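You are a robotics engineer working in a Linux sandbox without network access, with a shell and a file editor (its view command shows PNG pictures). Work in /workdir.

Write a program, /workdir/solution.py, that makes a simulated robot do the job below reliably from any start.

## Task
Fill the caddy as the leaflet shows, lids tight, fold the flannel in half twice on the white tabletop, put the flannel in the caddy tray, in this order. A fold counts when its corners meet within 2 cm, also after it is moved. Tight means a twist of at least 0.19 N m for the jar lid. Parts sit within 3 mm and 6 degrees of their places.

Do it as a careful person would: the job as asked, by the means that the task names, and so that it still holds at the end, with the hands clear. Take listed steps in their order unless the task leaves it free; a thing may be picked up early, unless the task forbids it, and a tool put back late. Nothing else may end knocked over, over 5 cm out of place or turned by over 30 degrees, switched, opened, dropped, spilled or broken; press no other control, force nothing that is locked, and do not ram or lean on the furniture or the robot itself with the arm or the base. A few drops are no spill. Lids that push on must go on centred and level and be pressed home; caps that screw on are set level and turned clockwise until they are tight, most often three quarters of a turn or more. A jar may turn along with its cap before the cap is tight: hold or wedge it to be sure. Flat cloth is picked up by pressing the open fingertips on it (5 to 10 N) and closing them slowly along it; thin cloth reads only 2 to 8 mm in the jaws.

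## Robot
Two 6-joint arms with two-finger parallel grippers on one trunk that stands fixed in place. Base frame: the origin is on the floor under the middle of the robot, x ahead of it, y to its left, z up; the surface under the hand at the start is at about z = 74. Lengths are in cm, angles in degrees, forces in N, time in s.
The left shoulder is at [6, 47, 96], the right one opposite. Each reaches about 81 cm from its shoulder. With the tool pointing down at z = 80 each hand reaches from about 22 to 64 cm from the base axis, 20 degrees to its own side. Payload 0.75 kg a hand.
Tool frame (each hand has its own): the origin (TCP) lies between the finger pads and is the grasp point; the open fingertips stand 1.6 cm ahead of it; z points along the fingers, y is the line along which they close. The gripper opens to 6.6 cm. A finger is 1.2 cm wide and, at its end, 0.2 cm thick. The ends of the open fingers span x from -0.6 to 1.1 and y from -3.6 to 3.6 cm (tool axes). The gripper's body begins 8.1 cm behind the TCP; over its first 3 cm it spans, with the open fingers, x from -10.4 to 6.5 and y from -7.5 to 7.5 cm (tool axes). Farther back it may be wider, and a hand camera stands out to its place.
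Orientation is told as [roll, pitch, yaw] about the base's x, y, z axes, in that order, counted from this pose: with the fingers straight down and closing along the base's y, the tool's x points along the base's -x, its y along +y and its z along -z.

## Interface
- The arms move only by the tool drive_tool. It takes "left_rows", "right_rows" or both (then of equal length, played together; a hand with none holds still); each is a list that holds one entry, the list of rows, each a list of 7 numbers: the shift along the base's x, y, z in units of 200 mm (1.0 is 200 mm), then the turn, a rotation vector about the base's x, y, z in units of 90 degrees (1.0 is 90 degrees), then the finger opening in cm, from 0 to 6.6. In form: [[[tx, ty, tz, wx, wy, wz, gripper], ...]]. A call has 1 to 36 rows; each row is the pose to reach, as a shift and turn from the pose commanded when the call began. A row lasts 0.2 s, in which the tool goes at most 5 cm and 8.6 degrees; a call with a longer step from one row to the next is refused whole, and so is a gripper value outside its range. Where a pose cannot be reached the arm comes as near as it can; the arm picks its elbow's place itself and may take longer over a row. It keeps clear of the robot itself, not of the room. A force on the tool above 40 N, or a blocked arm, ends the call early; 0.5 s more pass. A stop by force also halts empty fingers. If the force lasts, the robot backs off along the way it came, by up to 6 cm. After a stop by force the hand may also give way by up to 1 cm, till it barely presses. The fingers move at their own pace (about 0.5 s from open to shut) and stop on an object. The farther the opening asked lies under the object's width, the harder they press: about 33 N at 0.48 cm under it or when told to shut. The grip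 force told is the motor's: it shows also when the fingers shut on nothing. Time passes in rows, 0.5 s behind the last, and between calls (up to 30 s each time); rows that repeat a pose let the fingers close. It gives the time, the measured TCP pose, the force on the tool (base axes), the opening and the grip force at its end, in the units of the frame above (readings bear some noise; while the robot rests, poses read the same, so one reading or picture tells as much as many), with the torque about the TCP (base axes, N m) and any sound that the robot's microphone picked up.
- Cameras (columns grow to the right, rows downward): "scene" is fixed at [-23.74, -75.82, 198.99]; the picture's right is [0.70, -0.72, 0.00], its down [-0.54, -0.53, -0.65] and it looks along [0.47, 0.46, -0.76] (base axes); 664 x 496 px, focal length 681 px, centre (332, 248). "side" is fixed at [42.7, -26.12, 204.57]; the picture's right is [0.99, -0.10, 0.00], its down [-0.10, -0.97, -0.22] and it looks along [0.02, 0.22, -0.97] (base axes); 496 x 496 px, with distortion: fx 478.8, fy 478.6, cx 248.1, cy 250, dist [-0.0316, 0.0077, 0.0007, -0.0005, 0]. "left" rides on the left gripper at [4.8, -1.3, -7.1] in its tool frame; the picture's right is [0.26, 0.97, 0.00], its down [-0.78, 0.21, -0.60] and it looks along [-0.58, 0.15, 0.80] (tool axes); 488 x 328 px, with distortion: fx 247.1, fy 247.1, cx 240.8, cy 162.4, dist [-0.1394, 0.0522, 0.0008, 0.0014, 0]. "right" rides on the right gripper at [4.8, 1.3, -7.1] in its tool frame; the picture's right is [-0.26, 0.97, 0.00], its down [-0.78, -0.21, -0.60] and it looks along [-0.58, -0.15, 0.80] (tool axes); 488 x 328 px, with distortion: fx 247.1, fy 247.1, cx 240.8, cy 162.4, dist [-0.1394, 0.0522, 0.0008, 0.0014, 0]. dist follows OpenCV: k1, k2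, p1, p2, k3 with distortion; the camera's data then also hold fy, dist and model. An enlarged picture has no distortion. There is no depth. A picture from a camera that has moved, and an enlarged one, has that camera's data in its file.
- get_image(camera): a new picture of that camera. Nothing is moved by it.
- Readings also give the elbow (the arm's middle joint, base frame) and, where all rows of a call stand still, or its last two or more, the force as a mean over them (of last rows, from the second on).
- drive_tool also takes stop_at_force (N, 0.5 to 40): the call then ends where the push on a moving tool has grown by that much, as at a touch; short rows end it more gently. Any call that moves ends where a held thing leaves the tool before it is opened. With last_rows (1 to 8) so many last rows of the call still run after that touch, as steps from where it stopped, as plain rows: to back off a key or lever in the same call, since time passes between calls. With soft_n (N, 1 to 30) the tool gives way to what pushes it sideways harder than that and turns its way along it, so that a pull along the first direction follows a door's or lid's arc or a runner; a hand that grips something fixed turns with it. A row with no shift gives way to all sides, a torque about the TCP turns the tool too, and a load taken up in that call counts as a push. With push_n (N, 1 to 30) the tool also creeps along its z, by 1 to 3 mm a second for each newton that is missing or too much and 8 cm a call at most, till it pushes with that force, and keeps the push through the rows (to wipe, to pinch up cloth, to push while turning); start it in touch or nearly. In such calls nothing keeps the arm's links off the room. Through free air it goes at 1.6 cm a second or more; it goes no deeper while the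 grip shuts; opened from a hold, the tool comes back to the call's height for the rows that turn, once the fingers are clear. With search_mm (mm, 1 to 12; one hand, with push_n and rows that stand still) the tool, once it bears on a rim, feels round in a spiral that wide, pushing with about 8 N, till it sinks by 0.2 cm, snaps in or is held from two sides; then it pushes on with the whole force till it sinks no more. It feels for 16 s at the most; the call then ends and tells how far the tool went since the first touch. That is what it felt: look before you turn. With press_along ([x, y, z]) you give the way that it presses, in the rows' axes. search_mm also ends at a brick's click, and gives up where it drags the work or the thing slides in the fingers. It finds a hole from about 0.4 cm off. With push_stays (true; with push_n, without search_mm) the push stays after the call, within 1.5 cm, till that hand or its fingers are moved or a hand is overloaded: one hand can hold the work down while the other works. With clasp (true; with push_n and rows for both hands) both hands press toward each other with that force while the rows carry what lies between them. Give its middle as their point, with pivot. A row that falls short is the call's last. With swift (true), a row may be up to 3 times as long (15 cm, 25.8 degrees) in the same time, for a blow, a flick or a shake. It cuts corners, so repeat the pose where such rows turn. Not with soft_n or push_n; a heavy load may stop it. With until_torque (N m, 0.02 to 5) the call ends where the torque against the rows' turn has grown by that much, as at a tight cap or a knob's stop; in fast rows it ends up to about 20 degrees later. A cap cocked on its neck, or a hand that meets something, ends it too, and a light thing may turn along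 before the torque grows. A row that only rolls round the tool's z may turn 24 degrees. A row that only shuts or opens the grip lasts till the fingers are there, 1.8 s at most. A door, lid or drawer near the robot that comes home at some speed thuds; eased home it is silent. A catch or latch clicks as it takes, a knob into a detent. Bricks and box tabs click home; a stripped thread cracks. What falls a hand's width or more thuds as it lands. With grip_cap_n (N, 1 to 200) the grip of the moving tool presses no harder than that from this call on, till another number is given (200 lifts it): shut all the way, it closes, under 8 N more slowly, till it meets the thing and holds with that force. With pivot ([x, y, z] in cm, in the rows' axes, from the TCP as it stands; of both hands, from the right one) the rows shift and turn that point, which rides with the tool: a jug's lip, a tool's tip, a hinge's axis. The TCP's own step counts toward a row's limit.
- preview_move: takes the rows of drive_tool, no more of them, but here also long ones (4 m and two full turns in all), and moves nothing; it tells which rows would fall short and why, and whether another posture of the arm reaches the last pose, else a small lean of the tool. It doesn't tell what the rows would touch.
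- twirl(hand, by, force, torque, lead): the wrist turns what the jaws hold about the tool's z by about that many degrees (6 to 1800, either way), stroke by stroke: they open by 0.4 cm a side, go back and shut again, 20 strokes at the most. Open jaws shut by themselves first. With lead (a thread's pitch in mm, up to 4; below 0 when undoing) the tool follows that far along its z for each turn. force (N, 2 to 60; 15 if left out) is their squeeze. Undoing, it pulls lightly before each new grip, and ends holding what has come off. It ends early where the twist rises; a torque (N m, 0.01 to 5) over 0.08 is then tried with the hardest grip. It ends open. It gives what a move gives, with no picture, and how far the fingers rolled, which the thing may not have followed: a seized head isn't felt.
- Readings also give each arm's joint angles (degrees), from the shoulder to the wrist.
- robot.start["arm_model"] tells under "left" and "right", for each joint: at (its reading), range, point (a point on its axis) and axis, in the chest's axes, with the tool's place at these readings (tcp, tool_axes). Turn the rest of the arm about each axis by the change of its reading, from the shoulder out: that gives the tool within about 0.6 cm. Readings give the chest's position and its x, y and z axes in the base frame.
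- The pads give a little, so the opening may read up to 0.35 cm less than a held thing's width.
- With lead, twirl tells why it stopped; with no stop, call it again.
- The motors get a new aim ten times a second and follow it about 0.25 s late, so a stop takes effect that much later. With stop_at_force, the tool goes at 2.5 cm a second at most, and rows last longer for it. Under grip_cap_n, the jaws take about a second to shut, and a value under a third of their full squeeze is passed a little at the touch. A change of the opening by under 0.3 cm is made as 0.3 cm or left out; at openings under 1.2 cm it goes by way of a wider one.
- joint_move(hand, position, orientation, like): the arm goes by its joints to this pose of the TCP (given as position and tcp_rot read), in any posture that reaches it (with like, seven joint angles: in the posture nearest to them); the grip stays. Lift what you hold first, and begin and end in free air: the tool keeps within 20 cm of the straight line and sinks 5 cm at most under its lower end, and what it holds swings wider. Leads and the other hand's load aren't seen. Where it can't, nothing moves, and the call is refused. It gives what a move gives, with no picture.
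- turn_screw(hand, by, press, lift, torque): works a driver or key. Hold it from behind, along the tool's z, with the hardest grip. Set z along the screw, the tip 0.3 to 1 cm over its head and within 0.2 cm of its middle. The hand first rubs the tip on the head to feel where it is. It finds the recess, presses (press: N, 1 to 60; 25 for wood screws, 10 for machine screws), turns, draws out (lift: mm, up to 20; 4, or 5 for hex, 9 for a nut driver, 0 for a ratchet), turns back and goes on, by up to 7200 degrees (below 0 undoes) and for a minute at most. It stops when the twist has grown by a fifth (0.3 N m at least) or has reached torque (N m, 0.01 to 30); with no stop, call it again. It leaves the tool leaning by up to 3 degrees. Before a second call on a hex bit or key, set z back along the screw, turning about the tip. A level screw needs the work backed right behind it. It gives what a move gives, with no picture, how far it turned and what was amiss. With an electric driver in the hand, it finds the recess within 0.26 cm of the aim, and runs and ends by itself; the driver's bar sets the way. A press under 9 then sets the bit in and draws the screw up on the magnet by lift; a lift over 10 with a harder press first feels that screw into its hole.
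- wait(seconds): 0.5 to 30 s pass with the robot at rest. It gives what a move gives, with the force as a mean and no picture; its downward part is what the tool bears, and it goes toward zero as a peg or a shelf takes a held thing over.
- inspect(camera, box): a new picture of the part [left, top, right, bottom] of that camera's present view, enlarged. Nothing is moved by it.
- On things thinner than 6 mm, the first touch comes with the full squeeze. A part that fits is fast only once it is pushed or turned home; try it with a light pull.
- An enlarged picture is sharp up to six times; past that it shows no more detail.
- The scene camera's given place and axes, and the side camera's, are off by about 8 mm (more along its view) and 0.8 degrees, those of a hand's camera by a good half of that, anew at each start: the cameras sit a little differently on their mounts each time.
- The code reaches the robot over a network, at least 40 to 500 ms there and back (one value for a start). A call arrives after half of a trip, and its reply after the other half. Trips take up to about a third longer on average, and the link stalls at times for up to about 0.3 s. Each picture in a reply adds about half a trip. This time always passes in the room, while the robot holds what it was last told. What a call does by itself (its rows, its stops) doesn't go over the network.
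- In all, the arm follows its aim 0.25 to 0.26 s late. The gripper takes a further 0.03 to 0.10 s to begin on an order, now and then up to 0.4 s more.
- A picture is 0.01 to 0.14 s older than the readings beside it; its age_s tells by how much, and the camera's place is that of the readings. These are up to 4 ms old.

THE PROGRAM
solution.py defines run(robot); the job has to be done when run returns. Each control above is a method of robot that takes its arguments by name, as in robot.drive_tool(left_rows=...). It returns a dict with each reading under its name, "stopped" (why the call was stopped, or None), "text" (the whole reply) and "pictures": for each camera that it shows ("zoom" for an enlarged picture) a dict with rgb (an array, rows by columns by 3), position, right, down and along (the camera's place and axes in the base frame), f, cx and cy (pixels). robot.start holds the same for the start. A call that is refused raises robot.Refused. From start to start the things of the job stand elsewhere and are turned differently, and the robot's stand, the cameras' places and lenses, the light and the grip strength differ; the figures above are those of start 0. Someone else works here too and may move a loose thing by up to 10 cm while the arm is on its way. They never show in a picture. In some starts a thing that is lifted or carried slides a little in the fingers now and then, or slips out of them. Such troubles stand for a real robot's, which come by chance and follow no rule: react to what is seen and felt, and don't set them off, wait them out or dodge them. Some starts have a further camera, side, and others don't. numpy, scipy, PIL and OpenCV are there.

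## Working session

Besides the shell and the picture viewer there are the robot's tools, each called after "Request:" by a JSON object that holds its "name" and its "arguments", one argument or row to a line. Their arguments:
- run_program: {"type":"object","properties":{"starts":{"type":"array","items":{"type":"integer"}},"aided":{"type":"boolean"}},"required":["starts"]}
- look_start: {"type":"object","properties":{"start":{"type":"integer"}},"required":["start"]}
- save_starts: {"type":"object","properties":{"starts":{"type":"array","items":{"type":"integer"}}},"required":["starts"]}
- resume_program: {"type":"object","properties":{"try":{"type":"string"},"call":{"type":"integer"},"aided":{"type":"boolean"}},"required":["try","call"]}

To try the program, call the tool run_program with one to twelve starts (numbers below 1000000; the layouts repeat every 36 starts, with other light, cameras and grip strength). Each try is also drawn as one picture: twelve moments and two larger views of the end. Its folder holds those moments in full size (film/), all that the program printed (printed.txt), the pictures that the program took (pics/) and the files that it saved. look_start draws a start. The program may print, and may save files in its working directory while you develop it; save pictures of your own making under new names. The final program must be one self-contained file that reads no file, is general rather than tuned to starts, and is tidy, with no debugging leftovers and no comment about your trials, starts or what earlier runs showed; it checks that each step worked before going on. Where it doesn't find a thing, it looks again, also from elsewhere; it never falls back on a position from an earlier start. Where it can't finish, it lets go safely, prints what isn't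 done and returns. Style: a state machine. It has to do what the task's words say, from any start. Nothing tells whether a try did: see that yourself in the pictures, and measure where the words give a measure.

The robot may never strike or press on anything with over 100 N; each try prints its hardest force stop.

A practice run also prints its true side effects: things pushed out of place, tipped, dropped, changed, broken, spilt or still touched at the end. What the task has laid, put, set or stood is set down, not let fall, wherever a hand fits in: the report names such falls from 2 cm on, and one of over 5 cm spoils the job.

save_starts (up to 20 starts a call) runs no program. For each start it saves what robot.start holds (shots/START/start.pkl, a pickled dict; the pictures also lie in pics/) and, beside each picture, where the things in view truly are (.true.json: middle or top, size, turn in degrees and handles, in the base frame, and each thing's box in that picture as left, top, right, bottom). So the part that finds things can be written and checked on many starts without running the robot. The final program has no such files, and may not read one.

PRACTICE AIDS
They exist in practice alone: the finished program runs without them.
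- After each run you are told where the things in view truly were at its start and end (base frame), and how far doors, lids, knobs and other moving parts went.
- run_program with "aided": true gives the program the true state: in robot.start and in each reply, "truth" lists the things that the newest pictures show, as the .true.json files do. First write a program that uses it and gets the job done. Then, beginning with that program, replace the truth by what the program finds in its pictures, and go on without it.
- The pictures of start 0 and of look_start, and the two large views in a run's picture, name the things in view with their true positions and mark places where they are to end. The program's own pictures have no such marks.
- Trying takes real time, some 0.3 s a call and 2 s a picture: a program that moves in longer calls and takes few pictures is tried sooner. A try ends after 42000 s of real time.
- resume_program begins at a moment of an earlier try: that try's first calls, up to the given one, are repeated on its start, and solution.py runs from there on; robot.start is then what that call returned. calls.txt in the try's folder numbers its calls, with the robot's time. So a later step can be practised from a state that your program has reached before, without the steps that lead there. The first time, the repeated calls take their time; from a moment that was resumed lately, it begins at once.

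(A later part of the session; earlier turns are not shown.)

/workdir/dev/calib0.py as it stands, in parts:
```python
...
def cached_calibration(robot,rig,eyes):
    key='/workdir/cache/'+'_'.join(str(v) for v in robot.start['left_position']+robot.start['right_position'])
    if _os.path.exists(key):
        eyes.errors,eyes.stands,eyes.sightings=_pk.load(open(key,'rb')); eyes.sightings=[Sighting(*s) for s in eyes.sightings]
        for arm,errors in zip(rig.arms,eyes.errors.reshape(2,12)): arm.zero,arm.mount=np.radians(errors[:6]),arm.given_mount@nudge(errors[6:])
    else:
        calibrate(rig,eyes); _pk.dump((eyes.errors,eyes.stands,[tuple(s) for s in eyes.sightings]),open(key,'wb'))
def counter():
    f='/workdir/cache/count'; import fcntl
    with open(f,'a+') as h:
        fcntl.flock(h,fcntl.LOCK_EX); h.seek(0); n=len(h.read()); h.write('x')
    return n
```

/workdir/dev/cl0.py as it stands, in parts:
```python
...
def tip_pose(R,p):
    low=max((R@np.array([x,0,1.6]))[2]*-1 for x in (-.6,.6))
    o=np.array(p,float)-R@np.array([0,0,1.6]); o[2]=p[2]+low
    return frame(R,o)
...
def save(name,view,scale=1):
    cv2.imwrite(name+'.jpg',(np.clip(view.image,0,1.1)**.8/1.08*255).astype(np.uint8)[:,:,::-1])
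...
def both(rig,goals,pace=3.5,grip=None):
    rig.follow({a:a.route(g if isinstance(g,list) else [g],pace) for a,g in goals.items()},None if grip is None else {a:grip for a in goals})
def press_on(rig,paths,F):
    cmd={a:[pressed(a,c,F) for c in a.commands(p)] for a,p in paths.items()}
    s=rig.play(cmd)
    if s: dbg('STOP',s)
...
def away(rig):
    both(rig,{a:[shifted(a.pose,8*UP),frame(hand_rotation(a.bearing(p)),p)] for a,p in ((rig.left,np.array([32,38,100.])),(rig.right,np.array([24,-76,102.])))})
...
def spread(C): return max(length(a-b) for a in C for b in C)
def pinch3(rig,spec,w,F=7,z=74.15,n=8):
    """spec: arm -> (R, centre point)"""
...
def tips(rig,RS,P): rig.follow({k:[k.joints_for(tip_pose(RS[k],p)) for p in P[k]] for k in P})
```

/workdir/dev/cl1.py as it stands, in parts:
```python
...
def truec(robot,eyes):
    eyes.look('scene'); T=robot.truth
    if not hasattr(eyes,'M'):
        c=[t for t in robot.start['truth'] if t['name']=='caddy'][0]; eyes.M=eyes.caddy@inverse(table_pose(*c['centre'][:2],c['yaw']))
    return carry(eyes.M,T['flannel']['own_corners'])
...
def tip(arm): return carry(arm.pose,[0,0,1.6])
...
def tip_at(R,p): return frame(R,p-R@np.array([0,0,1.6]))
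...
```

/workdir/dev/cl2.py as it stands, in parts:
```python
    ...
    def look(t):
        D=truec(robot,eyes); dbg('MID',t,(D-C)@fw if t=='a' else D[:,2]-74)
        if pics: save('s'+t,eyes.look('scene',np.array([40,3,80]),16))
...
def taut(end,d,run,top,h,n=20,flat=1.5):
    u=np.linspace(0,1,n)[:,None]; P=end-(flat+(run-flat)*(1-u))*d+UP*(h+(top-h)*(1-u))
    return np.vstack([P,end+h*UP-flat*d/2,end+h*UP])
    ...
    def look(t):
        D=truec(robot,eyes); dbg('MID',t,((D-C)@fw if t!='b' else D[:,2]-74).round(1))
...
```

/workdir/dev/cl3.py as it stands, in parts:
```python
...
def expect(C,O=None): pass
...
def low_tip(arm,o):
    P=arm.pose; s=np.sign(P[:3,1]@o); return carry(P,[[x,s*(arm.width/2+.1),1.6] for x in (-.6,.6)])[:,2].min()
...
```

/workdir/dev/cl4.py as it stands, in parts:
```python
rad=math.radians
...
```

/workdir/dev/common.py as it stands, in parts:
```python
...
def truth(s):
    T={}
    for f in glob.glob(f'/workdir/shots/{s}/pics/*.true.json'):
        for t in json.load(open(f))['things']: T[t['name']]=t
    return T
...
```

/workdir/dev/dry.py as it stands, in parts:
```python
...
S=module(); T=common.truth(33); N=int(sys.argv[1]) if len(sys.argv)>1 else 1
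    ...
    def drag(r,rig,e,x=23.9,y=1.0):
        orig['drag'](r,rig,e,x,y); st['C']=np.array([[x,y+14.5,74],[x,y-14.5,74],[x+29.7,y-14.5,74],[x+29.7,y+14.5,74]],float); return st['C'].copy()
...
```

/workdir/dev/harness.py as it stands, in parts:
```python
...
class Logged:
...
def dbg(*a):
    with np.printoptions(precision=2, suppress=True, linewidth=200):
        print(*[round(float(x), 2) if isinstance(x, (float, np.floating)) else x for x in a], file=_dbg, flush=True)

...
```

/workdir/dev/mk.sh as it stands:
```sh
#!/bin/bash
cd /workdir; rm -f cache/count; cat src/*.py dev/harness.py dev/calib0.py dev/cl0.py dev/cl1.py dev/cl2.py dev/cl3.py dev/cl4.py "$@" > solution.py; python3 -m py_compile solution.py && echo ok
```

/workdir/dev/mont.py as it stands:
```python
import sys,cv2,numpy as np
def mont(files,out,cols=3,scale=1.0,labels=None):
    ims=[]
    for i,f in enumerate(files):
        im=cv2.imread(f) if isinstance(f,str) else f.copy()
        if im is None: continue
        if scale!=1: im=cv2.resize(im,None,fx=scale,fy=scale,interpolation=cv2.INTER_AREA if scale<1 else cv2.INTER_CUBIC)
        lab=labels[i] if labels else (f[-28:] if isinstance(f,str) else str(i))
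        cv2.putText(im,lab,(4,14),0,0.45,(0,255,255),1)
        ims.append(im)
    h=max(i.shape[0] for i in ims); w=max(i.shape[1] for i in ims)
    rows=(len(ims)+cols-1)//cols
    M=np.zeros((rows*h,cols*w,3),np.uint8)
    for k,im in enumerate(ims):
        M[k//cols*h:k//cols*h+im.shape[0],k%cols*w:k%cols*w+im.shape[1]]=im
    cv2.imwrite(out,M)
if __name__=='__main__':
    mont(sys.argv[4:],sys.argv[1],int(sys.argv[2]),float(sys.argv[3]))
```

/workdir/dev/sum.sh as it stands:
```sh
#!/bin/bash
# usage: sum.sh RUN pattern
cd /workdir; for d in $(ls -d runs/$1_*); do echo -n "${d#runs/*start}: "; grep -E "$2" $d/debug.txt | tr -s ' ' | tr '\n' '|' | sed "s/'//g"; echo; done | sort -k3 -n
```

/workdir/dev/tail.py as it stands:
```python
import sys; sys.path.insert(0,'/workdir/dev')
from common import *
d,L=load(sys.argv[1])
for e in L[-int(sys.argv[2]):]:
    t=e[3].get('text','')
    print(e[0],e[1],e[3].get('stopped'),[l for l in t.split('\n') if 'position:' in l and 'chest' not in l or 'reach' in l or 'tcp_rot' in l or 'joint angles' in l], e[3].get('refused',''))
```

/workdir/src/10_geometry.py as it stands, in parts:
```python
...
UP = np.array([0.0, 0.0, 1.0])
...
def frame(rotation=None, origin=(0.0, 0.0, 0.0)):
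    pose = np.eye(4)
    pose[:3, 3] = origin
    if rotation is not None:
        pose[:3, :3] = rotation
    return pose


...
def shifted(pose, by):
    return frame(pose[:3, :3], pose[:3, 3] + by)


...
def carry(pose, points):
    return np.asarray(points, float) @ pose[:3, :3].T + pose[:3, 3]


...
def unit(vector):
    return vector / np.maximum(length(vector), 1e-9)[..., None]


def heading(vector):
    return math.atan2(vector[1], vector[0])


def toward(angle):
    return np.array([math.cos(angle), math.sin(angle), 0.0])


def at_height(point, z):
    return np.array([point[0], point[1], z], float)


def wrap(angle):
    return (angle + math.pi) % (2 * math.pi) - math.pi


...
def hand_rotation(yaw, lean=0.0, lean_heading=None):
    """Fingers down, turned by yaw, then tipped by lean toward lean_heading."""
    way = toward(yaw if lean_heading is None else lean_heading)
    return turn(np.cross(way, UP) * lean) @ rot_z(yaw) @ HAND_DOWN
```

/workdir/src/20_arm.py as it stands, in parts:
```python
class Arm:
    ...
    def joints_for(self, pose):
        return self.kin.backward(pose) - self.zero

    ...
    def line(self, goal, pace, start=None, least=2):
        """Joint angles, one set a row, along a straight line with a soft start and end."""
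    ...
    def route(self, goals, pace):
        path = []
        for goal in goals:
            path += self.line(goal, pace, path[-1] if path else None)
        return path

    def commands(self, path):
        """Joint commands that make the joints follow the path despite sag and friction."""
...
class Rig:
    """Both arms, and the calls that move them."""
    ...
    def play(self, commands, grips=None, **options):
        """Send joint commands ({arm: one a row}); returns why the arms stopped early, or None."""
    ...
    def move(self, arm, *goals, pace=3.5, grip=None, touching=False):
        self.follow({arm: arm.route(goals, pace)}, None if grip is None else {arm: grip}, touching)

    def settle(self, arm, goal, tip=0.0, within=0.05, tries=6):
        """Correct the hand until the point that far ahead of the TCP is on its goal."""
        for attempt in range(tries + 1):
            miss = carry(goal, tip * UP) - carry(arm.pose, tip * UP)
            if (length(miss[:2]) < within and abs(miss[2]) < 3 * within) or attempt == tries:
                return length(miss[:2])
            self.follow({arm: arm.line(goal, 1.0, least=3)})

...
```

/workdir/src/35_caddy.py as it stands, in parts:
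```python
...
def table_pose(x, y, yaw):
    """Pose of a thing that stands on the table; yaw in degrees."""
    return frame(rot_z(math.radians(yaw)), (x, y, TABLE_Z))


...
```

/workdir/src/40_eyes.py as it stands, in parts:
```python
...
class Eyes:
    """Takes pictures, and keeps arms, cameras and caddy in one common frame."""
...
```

Request:
{"name": "run_program", "arguments": {
  "starts": [33,69,105],
  "aided": true
}}

```text
start 33: the program ran to its end; ended at 175 s after 78 calls; force stops 0; side effects: none; picture: runs/039_start33/film.png
truly, at the start (base frame, cm): caddy middle [46.9, -31.0, 75.5], turned 70.0 degrees; soaking jar middle [32.6, 28.0, 76.8], turned -9.0 degrees; ring sieve middle [32.9, 40.0, 76.3], turned 20.0 degrees; silver wash bottle middle [48.6, 54.4, 78.5], turned 135.0 degrees; eye loupe middle [44.2, 34.2, 76.2], turned -122.0 degrees; ring brush middle [26.3, 32.2, 78.5], turned -59.0 degrees; jar lid middle [54.0, 41.6, 74.7], turned 42.0 degrees; bottle cap middle [50.0, 23.3, 75.0], turned -127.0 degrees; flannel middle [47.0, 6.3, 74.2], its own corners [[30.8, 19.1, 74.1], [33.7, -9.3, 74.3], [63.2, -6.6, 74.1], [60.5, 21.9, 74.1]], 97% lying open; white tabletop top [56.2, 7.5, 74.0], turned -90.0 degrees; caddy tray top [42.6, -29.5, 74.8], turned 70.0 degrees
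truly, at the end (base frame, cm): caddy middle [46.6, -31.4, 75.5], turned 71.0 degrees; soaking jar middle [32.6, 28.0, 76.8], turned -9.0 degrees; ring sieve middle [32.9, 40.0, 76.3], turned 20.0 degrees; silver wash bottle middle [48.6, 54.4, 78.5], turned 135.0 degrees; eye loupe middle [44.2, 34.2, 76.2], turned -122.0 degrees; ring brush middle [26.3, 32.2, 78.5], turned -59.0 degrees; jar lid middle [54.0, 41.6, 74.7], turned 42.0 degrees; bottle cap middle [50.0, 23.3, 75.0], turned -127.0 degrees; flannel middle [40.3, 1.1, 75.2], its own corners [[48.2, 0.7, 74.1], [47.1, -0.5, 74.1], [44.7, 0.0, 74.1], [48.8, 1.4, 74.6]], 24% lying open; white tabletop top [56.2, 7.5, 74.0], turned -90.0 degrees; caddy tray top [42.3, -29.9, 74.8], turned 71.0 degrees

start 69: the program ran to its end; ended at 193 s after 81 calls; force stops 0; side effects: none; picture: runs/039_start69/film.png
truly, at the start (base frame, cm): caddy middle [46.9, -31.1, 75.5], turned 70.0 degrees; soaking jar middle [32.6, 27.9, 76.8], turned -9.0 degrees; ring sieve middle [32.9, 40.0, 76.3], turned 20.0 degrees; silver wash bottle middle [48.6, 54.3, 78.5], turned 135.0 degrees; eye loupe middle [44.2, 34.2, 76.2], turned -122.0 degrees; ring brush middle [26.3, 32.2, 78.5], turned -59.0 degrees; jar lid middle [54.0, 41.6, 74.7], turned 42.0 degrees; bottle cap middle [50.0, 23.3, 75.0], turned -127.0 degrees; flannel middle [47.0, 6.3, 74.2], its own corners [[30.8, 19.1, 74.1], [33.6, -9.3, 74.3], [63.2, -6.6, 74.1], [60.5, 21.9, 74.1]], 97% lying open; white tabletop top [56.2, 7.5, 74.0], turned -90.0 degrees; caddy tray top [42.6, -29.5, 74.8], turned 70.0 degrees
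truly, at the end (base frame, cm): caddy middle [46.9, -31.1, 75.5], turned 70.0 degrees; soaking jar middle [32.6, 27.9, 76.8], turned -9.0 degrees; ring sieve middle [32.9, 40.0, 76.3], turned 20.0 degrees; silver wash bottle middle [48.6, 54.3, 78.5], turned 135.0 degrees; eye loupe middle [44.2, 34.2, 76.2], turned -122.0 degrees; ring brush middle [26.3, 32.2, 78.5], turned -59.0 degrees; jar lid middle [54.0, 41.6, 74.7], turned 42.0 degrees; bottle cap middle [50.0, 23.3, 75.0], turned -127.0 degrees; flannel middle [44.4, -25.3, 76.7], its own corners [[52.5, -24.3, 74.9], [52.1, -23.6, 74.9], [51.2, -25.3, 74.9], [51.1, -25.3, 75.4]], 19% lying open; white tabletop top [56.2, 7.5, 74.0], turned -90.0 degrees; caddy tray top [42.6, -29.5, 74.8], turned 70.0 degrees

start 105: the program ran to its end; ended at 125 s after 51 calls; force stops 0; side effects: none; picture: runs/039_start105/film.png
truly, at the start (base frame, cm): caddy middle [46.9, -31.1, 75.5], turned 70.0 degrees; soaking jar middle [32.6, 27.9, 76.8], turned -9.0 degrees; ring sieve middle [32.9, 40.0, 76.3], turned 20.0 degrees; silver wash bottle middle [48.6, 54.3, 78.5], turned 135.0 degrees; eye loupe middle [44.2, 34.2, 76.2], turned -122.0 degrees; ring brush middle [26.3, 32.2, 78.5], turned -59.0 degrees; jar lid middle [54.0, 41.6, 74.7], turned 42.0 degrees; bottle cap middle [50.0, 23.3, 75.0], turned -127.0 degrees; flannel middle [47.0, 6.3, 74.2], its own corners [[30.8, 19.1, 74.1], [33.6, -9.3, 74.3], [63.2, -6.6, 74.1], [60.5, 21.9, 74.1]], 97% lying open; white tabletop top [56.2, 7.5, 74.0], turned -90.0 degrees; caddy tray top [42.6, -29.5, 74.8], turned 70.0 degrees
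truly, at the end (base frame, cm): caddy middle [46.9, -31.1, 75.5], turned 70.0 degrees; soaking jar middle [32.6, 27.9, 76.8], turned -9.0 degrees; ring sieve middle [32.9, 40.0, 76.3], turned 20.0 degrees; silver wash bottle middle [48.6, 54.3, 78.5], turned 135.0 degrees; eye loupe middle [44.2, 34.2, 76.2], turned -122.0 degrees; ring brush middle [26.3, 32.2, 78.5], turned -59.0 degrees; jar lid middle [54.0, 41.6, 74.7], turned 42.0 degrees; bottle cap middle [50.0, 23.3, 75.0], turned -127.0 degrees; flannel middle [39.1, 4.1, 74.4], its own corners [[53.9, -1.2, 74.1], [24.5, -1.8, 74.1], [24.5, -2.1, 74.3], [53.8, -1.7, 74.1]], 47% lying open; white tabletop top [56.2, 7.5, 74.0], turned -90.0 degrees; caddy tray top [42.6, -29.5, 74.8], turned 70.0 degrees
```

```bash
cd /workdir; dev/sum.sh 039 'VAR|TENT|CARRY|Trouble|Error'; f=""; for s in 33 69 105; do a=runs/039_start$s; f="$f $a/t0.jpg $a/t4.jpg $a/c0.jpg $a/c2.jpg $a/c4.jpg"; done; python3 dev/mont.py view/m.png 5 .46 $f && echo made
```

```text
69: VAR 0|TENT L0.21 R0.32 [-10.6, -10.5, -9.1, -9.0] [[2.5, -0.4, 0.0], [0.0, 0.0, 0.0], [0.8, -1.8, 0.0], [1.5, -1.6, 0.2]] SPREAD 2.53|CARRY L0.00 R0.70 hang 7.0 3.23 corners [[8.3, -7.5, -0.0], [8.8, -6.9, -0.0], [6.9, -6.7, -0.0], [6.9, -6.6, 0.5]] SPREAD 2.03|
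105: VAR 1|TENT L0.20 R0.00 [-13.3, -13.3, -13.1, -13.3] [[29.4, 0.4, 0.0], [0.0, 0.0, 0.0], [-0.0, -0.3, 0.2], [29.3, -0.1, 0.0]] SPREAD 29.41| raise Trouble(stop)|<run_path>.Trouble: a hand is out of reach|
33: VAR 2|TENT L0.21 R0.29 [-9.3, -9.8, -8.3, -9.4] [[1.0, 1.3, 0.0], [0.0, 0.0, 0.0], [-2.4, 0.5, 0.0], [1.6, 2.1, 0.6]] SPREAD 4.35|CARRY L0.00 R0.00 hang 13.0 4.36 corners [[30.9, 4.3, -0.9], [29.4, 5.0, -0.9], [29.1, 7.4, -0.9], [31.7, 4.0, -0.4]] SPREAD 4.36|
made[ WARN:0@0.039] global loadsave.cpp:275 findDecoder imread_('runs/039_start105/c0.jpg'): can't open/read file: check file path/integrity
[ WARN:0@0.039] global loadsave.cpp:275 findDecoder imread_('runs/039_start105/c2.jpg'): can't open/read file: check file path/integrity
[ WARN:0@0.039] global loadsave.cpp:275 findDecoder imread_('runs/039_start105/c4.jpg'): can't open/read file: check file path/integrity
```

```bash
cd /workdir; ls runs/039_start105/*.jpg; a=runs/039_start69; b=runs/039_start105; c=runs/039_start33; python3 dev/mont.py view/m.png 4 .55 $a/t0.jpg $a/t3.jpg $a/t4.jpg $a/c0.jpg $b/t0.jpg $c/t0.jpg $c/t3.jpg $c/t4.jpg && echo made
```

```text
runs/039_start105/t0.jpg
runs/039_start105/t3.jpg
runs/039_start105/t4.jpg
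made
```

View /workdir/view/m.png

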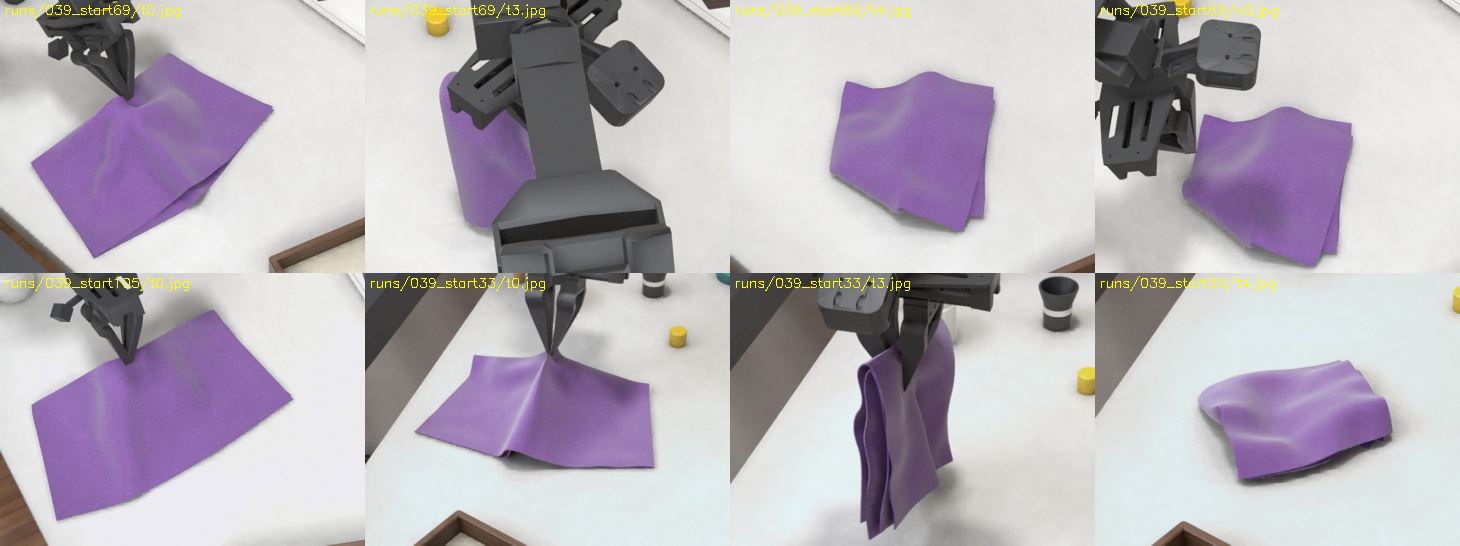

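```bash
cd /workdir
cat > dev/cl5.py <<'E'
def rel(C,v):
    D=C-C[1]; return ' '.join('%.1f/%.1f'%(-D[k]@v,D[k]@np.cross(v,UP)) for k in (2,0,3))+' s%.2f'%spread(C)
def fold_strip(robot,rig,eyes,xend=30,yend=1,w=4.0,off=0):
    L,Rr=rig.left,rig.right
    C=drag(robot,rig,eyes,27); lean=rad(14); both(rig,{k:shifted(k.pose,6*UP) for k in rig.arms}); along=unit(at_height(C[3]+C[0]-C[2]-C[1],0))
    e={L:(C[3]+C[0])/2-3.3*along+off*X,Rr:(C[2]+C[1])/2+3.3*along+off*X}; RS={L:hand_rotation(heading(-along),lean),Rr:hand_rotation(heading(along),lean)}
    both(rig,{k:[tip_pose(RS[k],e[k]+10*UP)] for k in e}); a=pinch3(rig,{k:(RS[k],e[k]) for k in e},w,7)
    RS={L:hand_rotation(-math.pi/2,lean),Rr:hand_rotation(math.pi/2,lean)}; half=11.65
    both(rig,{k:tip_pose(RS[k],a[k]+16*UP) for k in e},1.5)
    P={k:taut(np.array([xend,yend+s*half,74.15]),-X,18,14,.7) for k,s in ((L,1),(Rr,-1))}
    both(rig,{k:tip_pose(RS[k],P[k][0]+2*UP) for k in e},1.5); tips(rig,RS,P)
    rig.play({k:[k.q+k.lag]*4 for k in a},{k:[1,2,3,4] for k in a})
    both(rig,{k:shifted(k.pose,7*UP-X) for k in a},1.5)
    expect([[xend+13.5,yend+s*14.8,74] for s in (1,-1,-1,1)]); C=truec(robot,eyes); dbg('GAP1',np.array([C[3]-C[0],C[2]-C[1]]).round(1).tolist()); return C
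def ruck(robot,rig,eyes,C,p=1.0,span=6.0,F=4,w=6.6):
    L,Rr=rig.left,rig.right; u=unit(at_height(C[3]+C[0]-C[2]-C[1],0)); m=C.mean(0)-7.3*np.cross(u,UP); S={L:1,Rr:-1}
    RS={k:hand_rotation(heading(s*u),rad(24),heading(-s*u)) for k,s in S.items()}
    def P(k,x,z=0): return tip_pose(RS[k],at_height(m+S[k]*x*u,74.22+z))
    both(rig,{k:[P(k,span+9,9),P(k,span,1.5)] for k in S},grip=w)
    press_on(rig,{k:k.line(P(k,span),.6,least=4) for k in S},F)
    press_on(rig,{k:[k.joints_for(P(k,x)) for x in np.linspace(span,span-p-.15,8)] for k in S},F); D=truec(robot,eyes)
    both(rig,{k:[P(k,span-p,1.5),P(k,span+5,8)] for k in S},2); rig.move(L,frame(hand_rotation(0),(32,38,100))); E=truec(robot,eyes)
    dbg('RUCK',((D-C)@u).round(1),((E-C)@u).round(1)); save('t0',eyes.look('scene',m,15)); return E
def lay2(robot,eyes,rig,A,end,v,Lh,lam=8,h=.8,drag=3,slope=38,fw=1.5,log=None):
    R=min((hand_rotation(heading(s*v)-math.pi/2,rad(lam),heading(-v)) for s in (1,-1)),key=lambda R:abs(A.joints_for(tip_at(R,end))[5]-A.q[5]))
    run=(Lh+1-h)/math.tan(rad(slope)); P=[end+h*UP-drag*v-(1-u)*(run*v-(Lh+1-h)*UP) for u in np.linspace(0,1,14)]+[end+h*UP-drag*v*u for u in (.75,.5,.25,0)]
    z=max(tip(A)[2],P[0][2]+2.5); rig.move(A,tip_at(R,at_height(P[0],z)),pace=2.5); rig.move(A,tip_at(R,P[0]),pace=1.5); rig.play({A:A.commands([A.joints_for(tip_at(R,p)) for p in P])})
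    log.append('laid '+rel(truec(robot,eyes),v))
    ws=[1,2,3,4,5,6,6]; rig.play({A:A.commands([A.joints_for(tip_at(R,P[-1]+v*w*.4+w*.08*UP)) for w in ws])},{A:ws}); log.append('open '+rel(truec(robot,eyes),v))
    rig.move(A,shifted(A.pose,7*UP+fw*v),pace=2)
def fold_two(robot,rig,eyes,C,p=1.0,w=4.5,F=3,**kw):
    A=rig.right; u=unit(at_height(C[3]+C[0]-C[2]-C[1],0)); out=np.cross(u,UP); m=C.mean(0)-7.3*out; E=ruck(robot,rig,eyes,C,p); m=m+((E.mean(0)-m)@u)*u
    R=hand_rotation(heading(out),rad(4)); rig.move(A,tip_pose(R,m+9*UP)); pinch3(rig,{A:(R,m)},w,F,74.25,12); D=truec(robot,eyes); log=['R%.2f'%A.width,((D-E)@u).round(1)]
    rig.play({A:A.commands(A.line(tip_pose(R,at_height(m,89)-2*Y),1.5))}); D=truec(robot,eyes); log.append((D-tip(A))[:,2].round(1)); Lh=float(np.clip(tip(A)[2]-D[:,2].mean(),7,13.5)); save('t3',eyes.look('scene',tip(A)-4*UP,11))
    v=toward(rad(235)); end=np.array([33,-9,74.2]); lay2(robot,eyes,rig,A,end,v,Lh,log=log,**kw); away(rig)
    lf=np.cross(v,UP); c=end-Lh*v-7*lf; expect([c]*4,[c,c+14.8*v,c+14.8*(lf+v),c+14.8*lf]); G=truec(robot,eyes); save('t4',eyes.look('scene',end-4*v,12))
    dbg('FOLD2',*log,'END',rel(G,v)); return v,end
def carry_spine(robot,rig,eyes,v,end,lam=35,w=3.2,under=.3,**kw):
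    A=rig.right; C=truec(robot,eyes); O=carry(eyes.M,robot.truth['flannel']['corners']); e=end+v*(np.sort(O@v)[-2:].mean()-end@v)
    R=min((hand_rotation(heading(s*v)-math.pi/2,rad(lam),heading(-v)) for s in (1,-1)),key=lambda R:abs(A.joints_for(tip_at(R,end))[5])); up=R[:,1]*np.sign(-R[:,1]@v)
    def P(x,d,z=0): return tip_at(R,at_height(e+d*v,74.05+z)+up*(x/2+.1))
    rig.move(A,P(w,1.2,8),P(w,1.2,1.2),grip=w); press_on(rig,{A:A.line(P(w,1.2),.5,least=4)},3); z0=low_tip(A,v)-74.05+.12; rig.move(A,P(w,1.2,z0+.5),pace=.6); rig.settle(A,P(w,1.0,z0),1.6,.04,3)
    rig.play({A:A.commands([A.joints_for(P(w,d,z0)) for d in np.linspace(1.0,-under,5)])})
    ws=np.linspace(w,0,10)[1:]; cs=A.commands([A.joints_for(P(x,-under,z0)) for x in ws])
    if rig.play({A:cs+cs[-1:]*2},{A:ws}): rig.play({A:cs[-1:]*5},{A:0})
    log=['R%.2f'%A.width,'grip '+rel(truec(robot,eyes),v)]; save('c1',eyes.look('right')); a=tip(A); R1=hand_rotation(heading(-R[:,0]))
    rig.play({A:A.commands(A.route([tip_at(R,a+1.5*UP),tip_at(R1,a+16*UP-4*v)],1.5))}); D=truec(robot,eyes); log.append((D-tip(A))[:,2].round(1)); Lh=float(np.clip(tip(A)[2]-D[:,2].mean(),7,14)); save('c2',eyes.look('scene',tip(A)-5*UP,11))
    T=robot.truth['caddy']; cad=eyes.M@table_pose(*T['centre'][:2],T['yaw']); tray=carry(cad,[0,4.6,.95])
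    v=min((cad[:3,0],-cad[:3,0],cad[:3,1]),key=lambda t:abs(wrap(heading(t)-heading(v))))
    lay2(robot,eyes,rig,A,tray+v*(Lh-8.4)+.2*UP,v,Lh,log=log,drag=1.5,fw=0); rig.move(A,shifted(A.pose,4*UP),frame(hand_rotation(.5),(32,-2,96)))
    G=truec(robot,eyes); save('c4',eyes.look('scene',tray,13)); dbg('CARRY',*log,'END',rel(G,v))
E
sed -i 's#dev/cl4.py#dev/cl4.py dev/cl5.py#' dev/mk.sh
cat > dev/exp26.py <<'E'
VS=[(dict(p=1.0,w=4.5),dict()),(dict(p=1.6,w=5.5),dict(lam=10,w=3.2,under=.8)),(dict(p=2.4,w=6.6,F=2),dict(lam=42,w=3.0,under=.8))]
def main(robot):
    robot=Logged(robot); n=counter(); rig=Rig(robot); eyes=Eyes(rig); cached_calibration(robot,rig,eyes); k1,k2=VS[n%len(VS)]; dbg('VAR',n)
    C=fold_strip(robot,rig,eyes); v,end=fold_two(robot,rig,eyes,C,**k1); carry_spine(robot,rig,eyes,v,end,**k2)
E
dev/mk.sh dev/exp26.py; python3 dev/dry.py 3 2>&1 | tail -22
```

```text
ok
REACH right [32.8 -9.3 75.5] [ 54.  33. 125. 179.  20. -89.]
REACH right [32.4 -9.8 74.2] [ 54.  34. 125. 179.  20. -89.]
REACH right [32.4 -9.9 74.1] [ 54.  35. 125. 179.  21. -89.]
REACH right [ 32.3 -10.   74. ] [ 54.  35. 125. 179.  21. -89.]
REACH right [ 32.2 -10.1  73.9] [ 54.  35. 125. 179.  21. -89.]
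REACH right [ 32.2 -10.2  73.8] [ 54.  35. 126. 179.  22. -89.]
REACH right [ 32.1 -10.4  73.7] [ 54.  35. 126. 179.  22. -89.]
REACH right [ 32.  -10.5  73.6] [ 54.  35. 126. 179.  22. -89.]
REACH right [ 32.  -10.6  73.4] [ 54.  35. 126. 179.  23. -89.]
REACH right [ 32.  -10.6  73.4] [ 54.  35. 126. 179.  23. -89.]
REACH right [ 32.  -10.6  73.4] [ 54.  35. 126. 179.  23. -89.]
REACH right [ 32.  -10.5  74.2] [ 54.  34. 127. 179.  22. -89.]
REACH right [ 32.  -10.6  75. ] [ 54.  33. 127. 178.  22. -89.]
REACH right [ 32.2 -10.3  75.2] [ 54.  33. 127. 178.  22. -88.]
REACH right [ 32.3 -10.3  75.3] [ 54.  32. 127. 178.  21. -87.]
REACH right [ 32.3 -10.2  75.5] [ 54.  32. 126. 178.  20. -85.]
REACH right [ 32.3 -10.1  75.7] [ 54.  31. 126. 178.  19. -82.]
REACH right [ 32.4 -10.1  76. ] [ 54.  31. 126. 177.  17. -78.]
REACH right [ 32.4 -10.   76.3] [ 54.  30. 125. 176.  15. -74.]
REACH right [32.4 -9.3 78.4] [  55.   26.  121.  177.    1. -138.]
REACH right [32.5 -9.3 78.4] [  55.   26.  121. -159.    1. -177.]
dry 2 done
```

```bash
cd /workdir; sed -i 's/v=toward(rad(235)); end=np.array(\[33,-9,74.2\])/v=toward(rad(160)); end=np.array([32,0,74.2])/' dev/cl5.py; dev/mk.sh dev/exp26.py; python3 dev/dry.py 3 2>&1 | tail -12
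```

```text
ok
REACH right [49.5 -6.4 90.8] [ 45.  54.  32.  -7.  89. -25.]
dry 1 done
HANDS 0.8 (array([36.5,  4.8, 77.9]), array([36.5, -2.8, 77.9]))
REACH right [48.4 -6.3 92.8] [ 46.  52.  32.  -8.  91. -12.]
REACH right [49.9 -7.2 92.8] [ 45.  54.  28.  -8.  93. -22.]
REACH right [50.6 -7.8 92.7] [ 44.  54.  29.  -8.  92. -26.]
REACH right [50.6 -7.7 91.9] [ 44.  54.  31.  -8.  90. -26.]
REACH right [50.7 -7.4 91.1] [ 44.  56.  27.  -8.  92. -27.]
REACH right [50.8 -7.3 90.3] [ 44.  58.  25.  -8.  92. -27.]
REACH right [50.8 -7.2 90.2] [ 44.  59.  23.  -7.  94. -27.]
REACH right [49.5 -6.4 90.8] [ 45.  54.  32.  -7.  89. -25.]
dry 2 done
```

```bash
cd /workdir; sed -i 's/end=np.array(\[32,0,74.2\])/end=np.array([31,-1,74.2])/; s/drag=3,slope=38,fw=1.5/drag=2,slope=41,fw=1.5/; s/E=ruck(robot,rig,eyes,C,p)/E=ruck(robot,rig,eyes,C,p,max(6,4.4+p))/; s/z=max(tip(A)\[2\],P\[0\]\[2\]+2.5); rig.move(A,tip_at(R,at_height(P\[0\],z)),pace=2.5); rig.move(A,tip_at(R,P\[0\]),pace=1.5); rig.play({A:A.commands(\[A.joints_for(tip_at(R,p)) for p in P\])})\n    log/XX/' dev/cl5.py; dev/mk.sh dev/exp26.py; python3 dev/dry.py 3 2>&1 | tail -12
```

```text
ok
dry 0 done
dry 1 done
dry 2 done
```

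Request:
{"name": "run_program", "arguments": {
  "starts": [33,69,105],
  "aided": true
}}

```text
start 33: the program ran to its end; ended at 102 s after 50 calls; force stops 0; side effects: none; picture: runs/040_start33/film.png
truly, at the start (base frame, cm): caddy middle [46.9, -31.0, 75.5], turned 70.0 degrees; soaking jar middle [32.6, 28.0, 76.8], turned -9.0 degrees; ring sieve middle [32.9, 40.0, 76.3], turned 20.0 degrees; silver wash bottle middle [48.6, 54.4, 78.5], turned 135.0 degrees; eye loupe middle [44.2, 34.2, 76.2], turned -122.0 degrees; ring brush middle [26.3, 32.2, 78.5], turned -59.0 degrees; jar lid middle [54.0, 41.6, 74.7], turned 42.0 degrees; bottle cap middle [50.0, 23.3, 75.0], turned -127.0 degrees; flannel middle [47.0, 6.3, 74.2], its own corners [[30.8, 19.1, 74.1], [33.7, -9.3, 74.3], [63.2, -6.6, 74.1], [60.5, 21.9, 74.1]], 97% lying open; white tabletop top [56.2, 7.5, 74.0], turned -90.0 degrees; caddy tray top [42.6, -29.5, 74.8], turned 70.0 degrees
truly, at the end (base frame, cm): caddy middle [39.6, -32.5, 75.5], turned 67.0 degrees; soaking jar middle [32.6, 28.0, 76.8], turned -9.0 degrees; ring sieve middle [32.9, 40.0, 76.3], turned 20.0 degrees; silver wash bottle middle [48.6, 54.4, 78.5], turned 135.0 degrees; eye loupe middle [44.2, 34.2, 76.2], turned -122.0 degrees; ring brush middle [26.3, 32.2, 78.5], turned -59.0 degrees; jar lid middle [54.0, 41.6, 74.7], turned 42.0 degrees; bottle cap middle [50.0, 23.3, 75.0], turned -127.0 degrees; flannel middle [34.9, -2.8, 75.1], its own corners [[43.4, -1.8, 74.1], [44.1, 1.9, 74.1], [45.1, 1.7, 74.2], [41.6, -1.3, 74.1]], 26% lying open; white tabletop top [56.2, 7.5, 74.0], turned -90.0 degrees; caddy tray top [35.3, -30.7, 74.8], turned 67.0 degrees

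start 69: the program ran to its end; ended at 135 s after 73 calls; force stops 0; side effects: none; picture: runs/040_start69/film.png
truly, at the start (base frame, cm): caddy middle [46.9, -31.1, 75.5], turned 70.0 degrees; soaking jar middle [32.6, 27.9, 76.8], turned -9.0 degrees; ring sieve middle [32.9, 40.0, 76.3], turned 20.0 degrees; silver wash bottle middle [48.6, 54.3, 78.5], turned 135.0 degrees; eye loupe middle [44.2, 34.2, 76.2], turned -122.0 degrees; ring brush middle [26.3, 32.2, 78.5], turned -59.0 degrees; jar lid middle [54.0, 41.6, 74.7], turned 42.0 degrees; bottle cap middle [50.0, 23.3, 75.0], turned -127.0 degrees; flannel middle [47.0, 6.3, 74.2], its own corners [[30.8, 19.1, 74.1], [33.6, -9.3, 74.3], [63.2, -6.6, 74.1], [60.5, 21.9, 74.1]], 97% lying open; white tabletop top [56.2, 7.5, 74.0], turned -90.0 degrees; caddy tray top [42.6, -29.5, 74.8], turned 70.0 degrees
truly, at the end (base frame, cm): caddy middle [45.6, -30.6, 75.5], turned 70.0 degrees; soaking jar middle [32.6, 27.9, 76.8], turned -9.0 degrees; ring sieve middle [32.9, 40.0, 76.3], turned 20.0 degrees; silver wash bottle middle [48.6, 54.3, 78.5], turned 135.0 degrees; eye loupe middle [44.2, 34.2, 76.2], turned -122.0 degrees; ring brush middle [26.3, 32.2, 78.5], turned -59.0 degrees; jar lid middle [54.0, 41.6, 74.7], turned 42.0 degrees; bottle cap middle [50.0, 23.3, 75.0], turned -127.0 degrees; flannel middle [43.8, -29.0, 76.6], its own corners [[39.6, -29.6, 74.9], [49.4, -25.3, 74.9], [50.5, -25.2, 75.6], [48.4, -28.3, 75.5]], 21% lying open; white tabletop top [56.2, 7.5, 74.0], turned -90.0 degrees; caddy tray top [41.2, -29.0, 74.8], turned 70.0 degrees

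start 105: the program ran to its end; ended at 106 s after 50 calls; force stops 0; side effects: none; picture: runs/040_start105/film.png
truly, at the start (base frame, cm): caddy middle [46.9, -31.1, 75.5], turned 70.0 degrees; soaking jar middle [32.6, 27.9, 76.8], turned -9.0 degrees; ring sieve middle [32.9, 40.0, 76.3], turned 20.0 degrees; silver wash bottle middle [48.6, 54.3, 78.5], turned 135.0 degrees; eye loupe middle [44.2, 34.2, 76.2], turned -122.0 degrees; ring brush middle [26.3, 32.2, 78.5], turned -59.0 degrees; jar lid middle [54.0, 41.6, 74.7], turned 42.0 degrees; bottle cap middle [50.0, 23.3, 75.0], turned -127.0 degrees; flannel middle [47.0, 6.3, 74.2], its own corners [[30.8, 19.1, 74.1], [33.6, -9.3, 74.3], [63.2, -6.6, 74.1], [60.5, 21.9, 74.1]], 97% lying open; white tabletop top [56.2, 7.5, 74.0], turned -90.0 degrees; caddy tray top [42.6, -29.5, 74.8], turned 70.0 degrees
truly, at the end (base frame, cm): caddy middle [46.9, -31.1, 75.5], turned 70.0 degrees; soaking jar middle [32.6, 27.9, 76.8], turned -9.0 degrees; ring sieve middle [32.9, 40.0, 76.3], turned 20.0 degrees; silver wash bottle middle [48.6, 54.3, 78.5], turned 135.0 degrees; eye loupe middle [44.2, 34.2, 76.2], turned -122.0 degrees; ring brush middle [26.3, 32.2, 78.5], turned -59.0 degrees; jar lid middle [54.0, 41.6, 74.7], turned 42.0 degrees; bottle cap middle [50.0, 23.3, 75.0], turned -127.0 degrees; flannel middle [36.2, -4.3, 74.8], its own corners [[44.8, -2.9, 74.4], [44.6, -6.9, 74.1], [46.3, 0.2, 74.1], [44.0, 0.5, 74.1]], 28% lying open; white tabletop top [56.2, 7.5, 74.0], turned -90.0 degrees; caddy tray top [42.6, -29.5, 74.8], turned 70.0 degrees
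```

```bash
cd /workdir; dev/sum.sh 040 'VAR|GAP|RUCK|FOLD2|CARRY|Trouble|Error'; f=""; for s in 33 69 105; do a=runs/040_start$s; f="$f $a/t0.jpg $a/t3.jpg $a/t4.jpg $a/c2.jpg $a/c4.jpg"; done; python3 dev/mont.py view/m.png 5 .46 $f 2>/dev/null && echo made
```

```text
105: VAR 0|GAP1 [[0.6, -0.0, 0.2], [0.5, 0.1, 0.1]]|RUCK [-1.2 0.7 1. -1.2] [-1.1 0.5 0.8 -1.1]|FOLD2 R0.25 [-0.6 0.7 0.6 -0.6] [-11.1 -14.7 -13.1 -12.9] laid -0.9/7.2 -1.2/3.8 -3.0/6.8 s7.42 open -0.8/7.3 -1.2/3.8 -3.0/6.8 s7.42 END -0.8/7.3 -1.2/3.8 -3.0/6.8 s7.42| raise Trouble(stop)|<run_path>.Trouble: a hand is out of reach|
69: VAR 1|GAP1 [[0.8, 0.2, 0.0], [1.0, -0.0, 0.1]]|RUCK [0. 0. 0. 0.] [0. 0. 0. 0.]|FOLD2 R0.47 [-1.4 1.8 2. -2.5] [-14.3 -13.9 -13.5 -12.9] laid -0.2/1.5 -0.1/-2.8 -3.1/-2.7 s5.08 open -0.2/1.5 -0.0/-2.9 -3.0/-2.8 s5.14 END -0.2/1.5 -0.0/-2.9 -3.0/-2.8 s5.14|CARRY R0.93 grip -0.4/1.4 0.3/-2.7 -2.6/-2.8 s4.81 [-15.8 -15.8 -13.9 -13.2] laid 0.9/0.4 -7.6/-7.4 0.1/-3.1 s11.60 open 0.9/0.4 -7.8/-7.4 -0.0/-3.2 s11.78 END 1.0/0.5 -7.7/-7.4 0.1/-3.2 s11.78|
33: VAR 2|GAP1 [[0.7, 0.1, 0.2], [0.7, 0.1, 0.1]]|RUCK [-2.4 1.3 1.4 -2.4] [-2.2 1.3 1.4 -2.2]|FOLD2 R0.36 [-0.9 1.6 1.6 -1.8] [-12.6 -10.5 -10.5 -11.8] laid 1.0/0.1 0.7/-3.7 -1.2/-3.8 s4.54 open 1.0/0.1 0.6/-3.7 -1.3/-3.9 s4.61 END 1.0/0.1 0.6/-3.7 -1.3/-3.9 s4.61| raise Trouble(stop)|<run_path>.Trouble: a hand is out of reach|
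made
```

View /workdir/view/m.png

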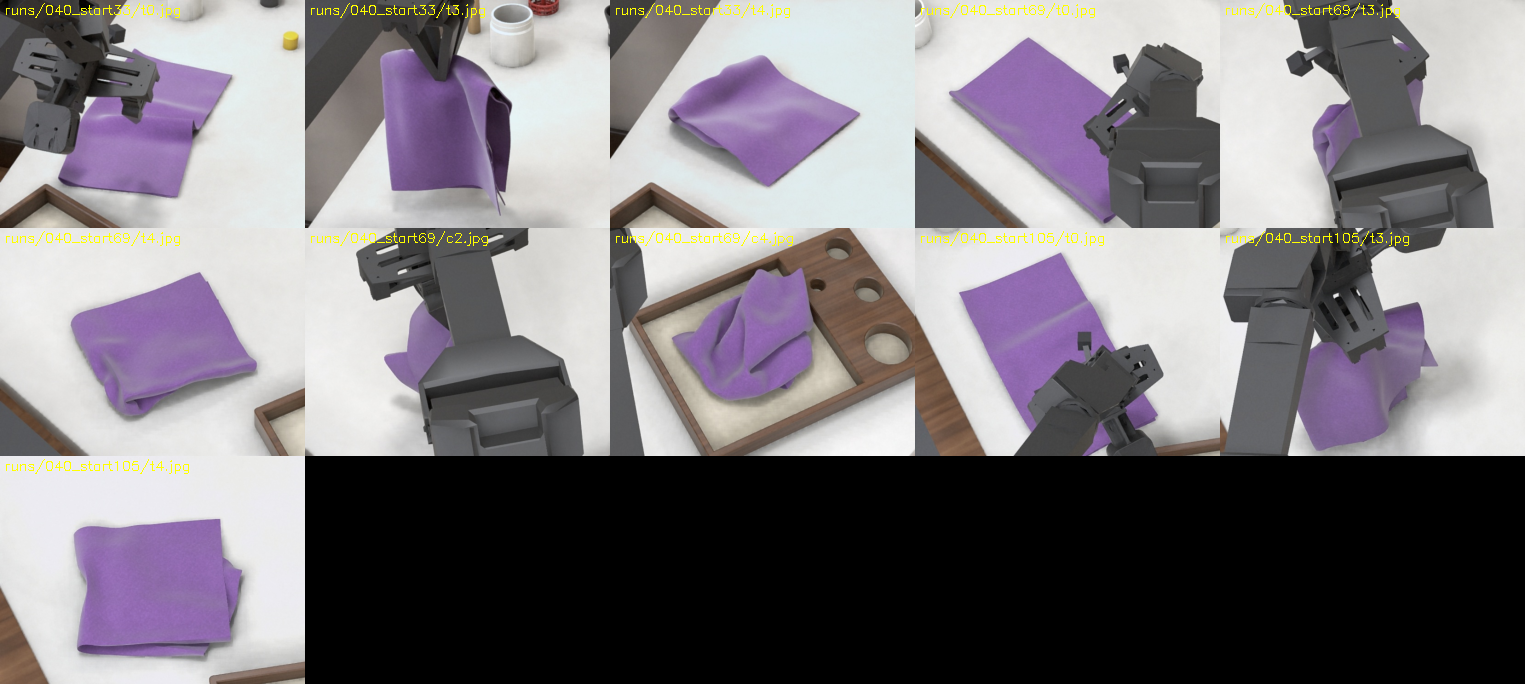

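```bash
cd /workdir; python3 dev/tail.py 040_start33 1; cat runs/040_start69/debug.txt | head -8
```

```text
50 drive_tool None ['left_position: [31.94, 38.47, 100.13]', 'left_tcp_rot: [1.1, 1.3, -19.0]', 'left_joint angles: [19.0, -14.1, 0.0, 116.5, -1.1, 78.9, 0.2]', 'right_position: [27.44, 0.9, 83.09]', 'right_tcp_rot: [-45.2, -1.0, 72.2]', 'right_joint angles: [81.4, 48.1, 0.0, 70.8, -46.5, 75.5, 27.8]', "right hand out of reach, approached as far as the arm can: row 3 (row 3: the arm would meet the robot's body; short by 0.8 cm and 0.0 degrees)"] 
VAR 1
width stopped in row 7 (left hand): the held t 0.21 0.21 [-0.03  0.05 -0.01] [-0.03 -0.14 -0.11] [ 0.07 -0.22  0.31] [ 0.   -0.02  0.24]
GAP1 [[0.8, 0.2, 0.0], [1.0, -0.0, 0.1]]
RUCK [0. 0. 0. 0.] [0. 0. 0. 0.]
width  0.47 [-0.04 -0.22 -0.36] [ 0.02 -0.17 -0.37]
FOLD2 R0.47 [-1.4  1.8  2.  -2.5] [-14.3 -13.9 -13.5 -12.9] laid -0.2/1.5 -0.1/-2.8 -3.1/-2.7 s5.08 open -0.2/1.5 -0.0/-2.9 -3.0/-2.8 s5.14 END -0.2/1.5 -0.0/-2.9 -3.0/-2.8 s5.14
CARRY R0.93 grip -0.4/1.4 0.3/-2.7 -2.6/-2.8 s4.81 [-15.8 -15.8 -13.9 -13.2] laid 0.9/0.4 -7.6/-7.4 0.1/-3.1 s11.60 open 0.9/0.4 -7.8/-7.4 -0.0/-3.2 s11.78 END 1.0/0.5 -7.7/-7.4 0.1/-3.2 s11.78
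```

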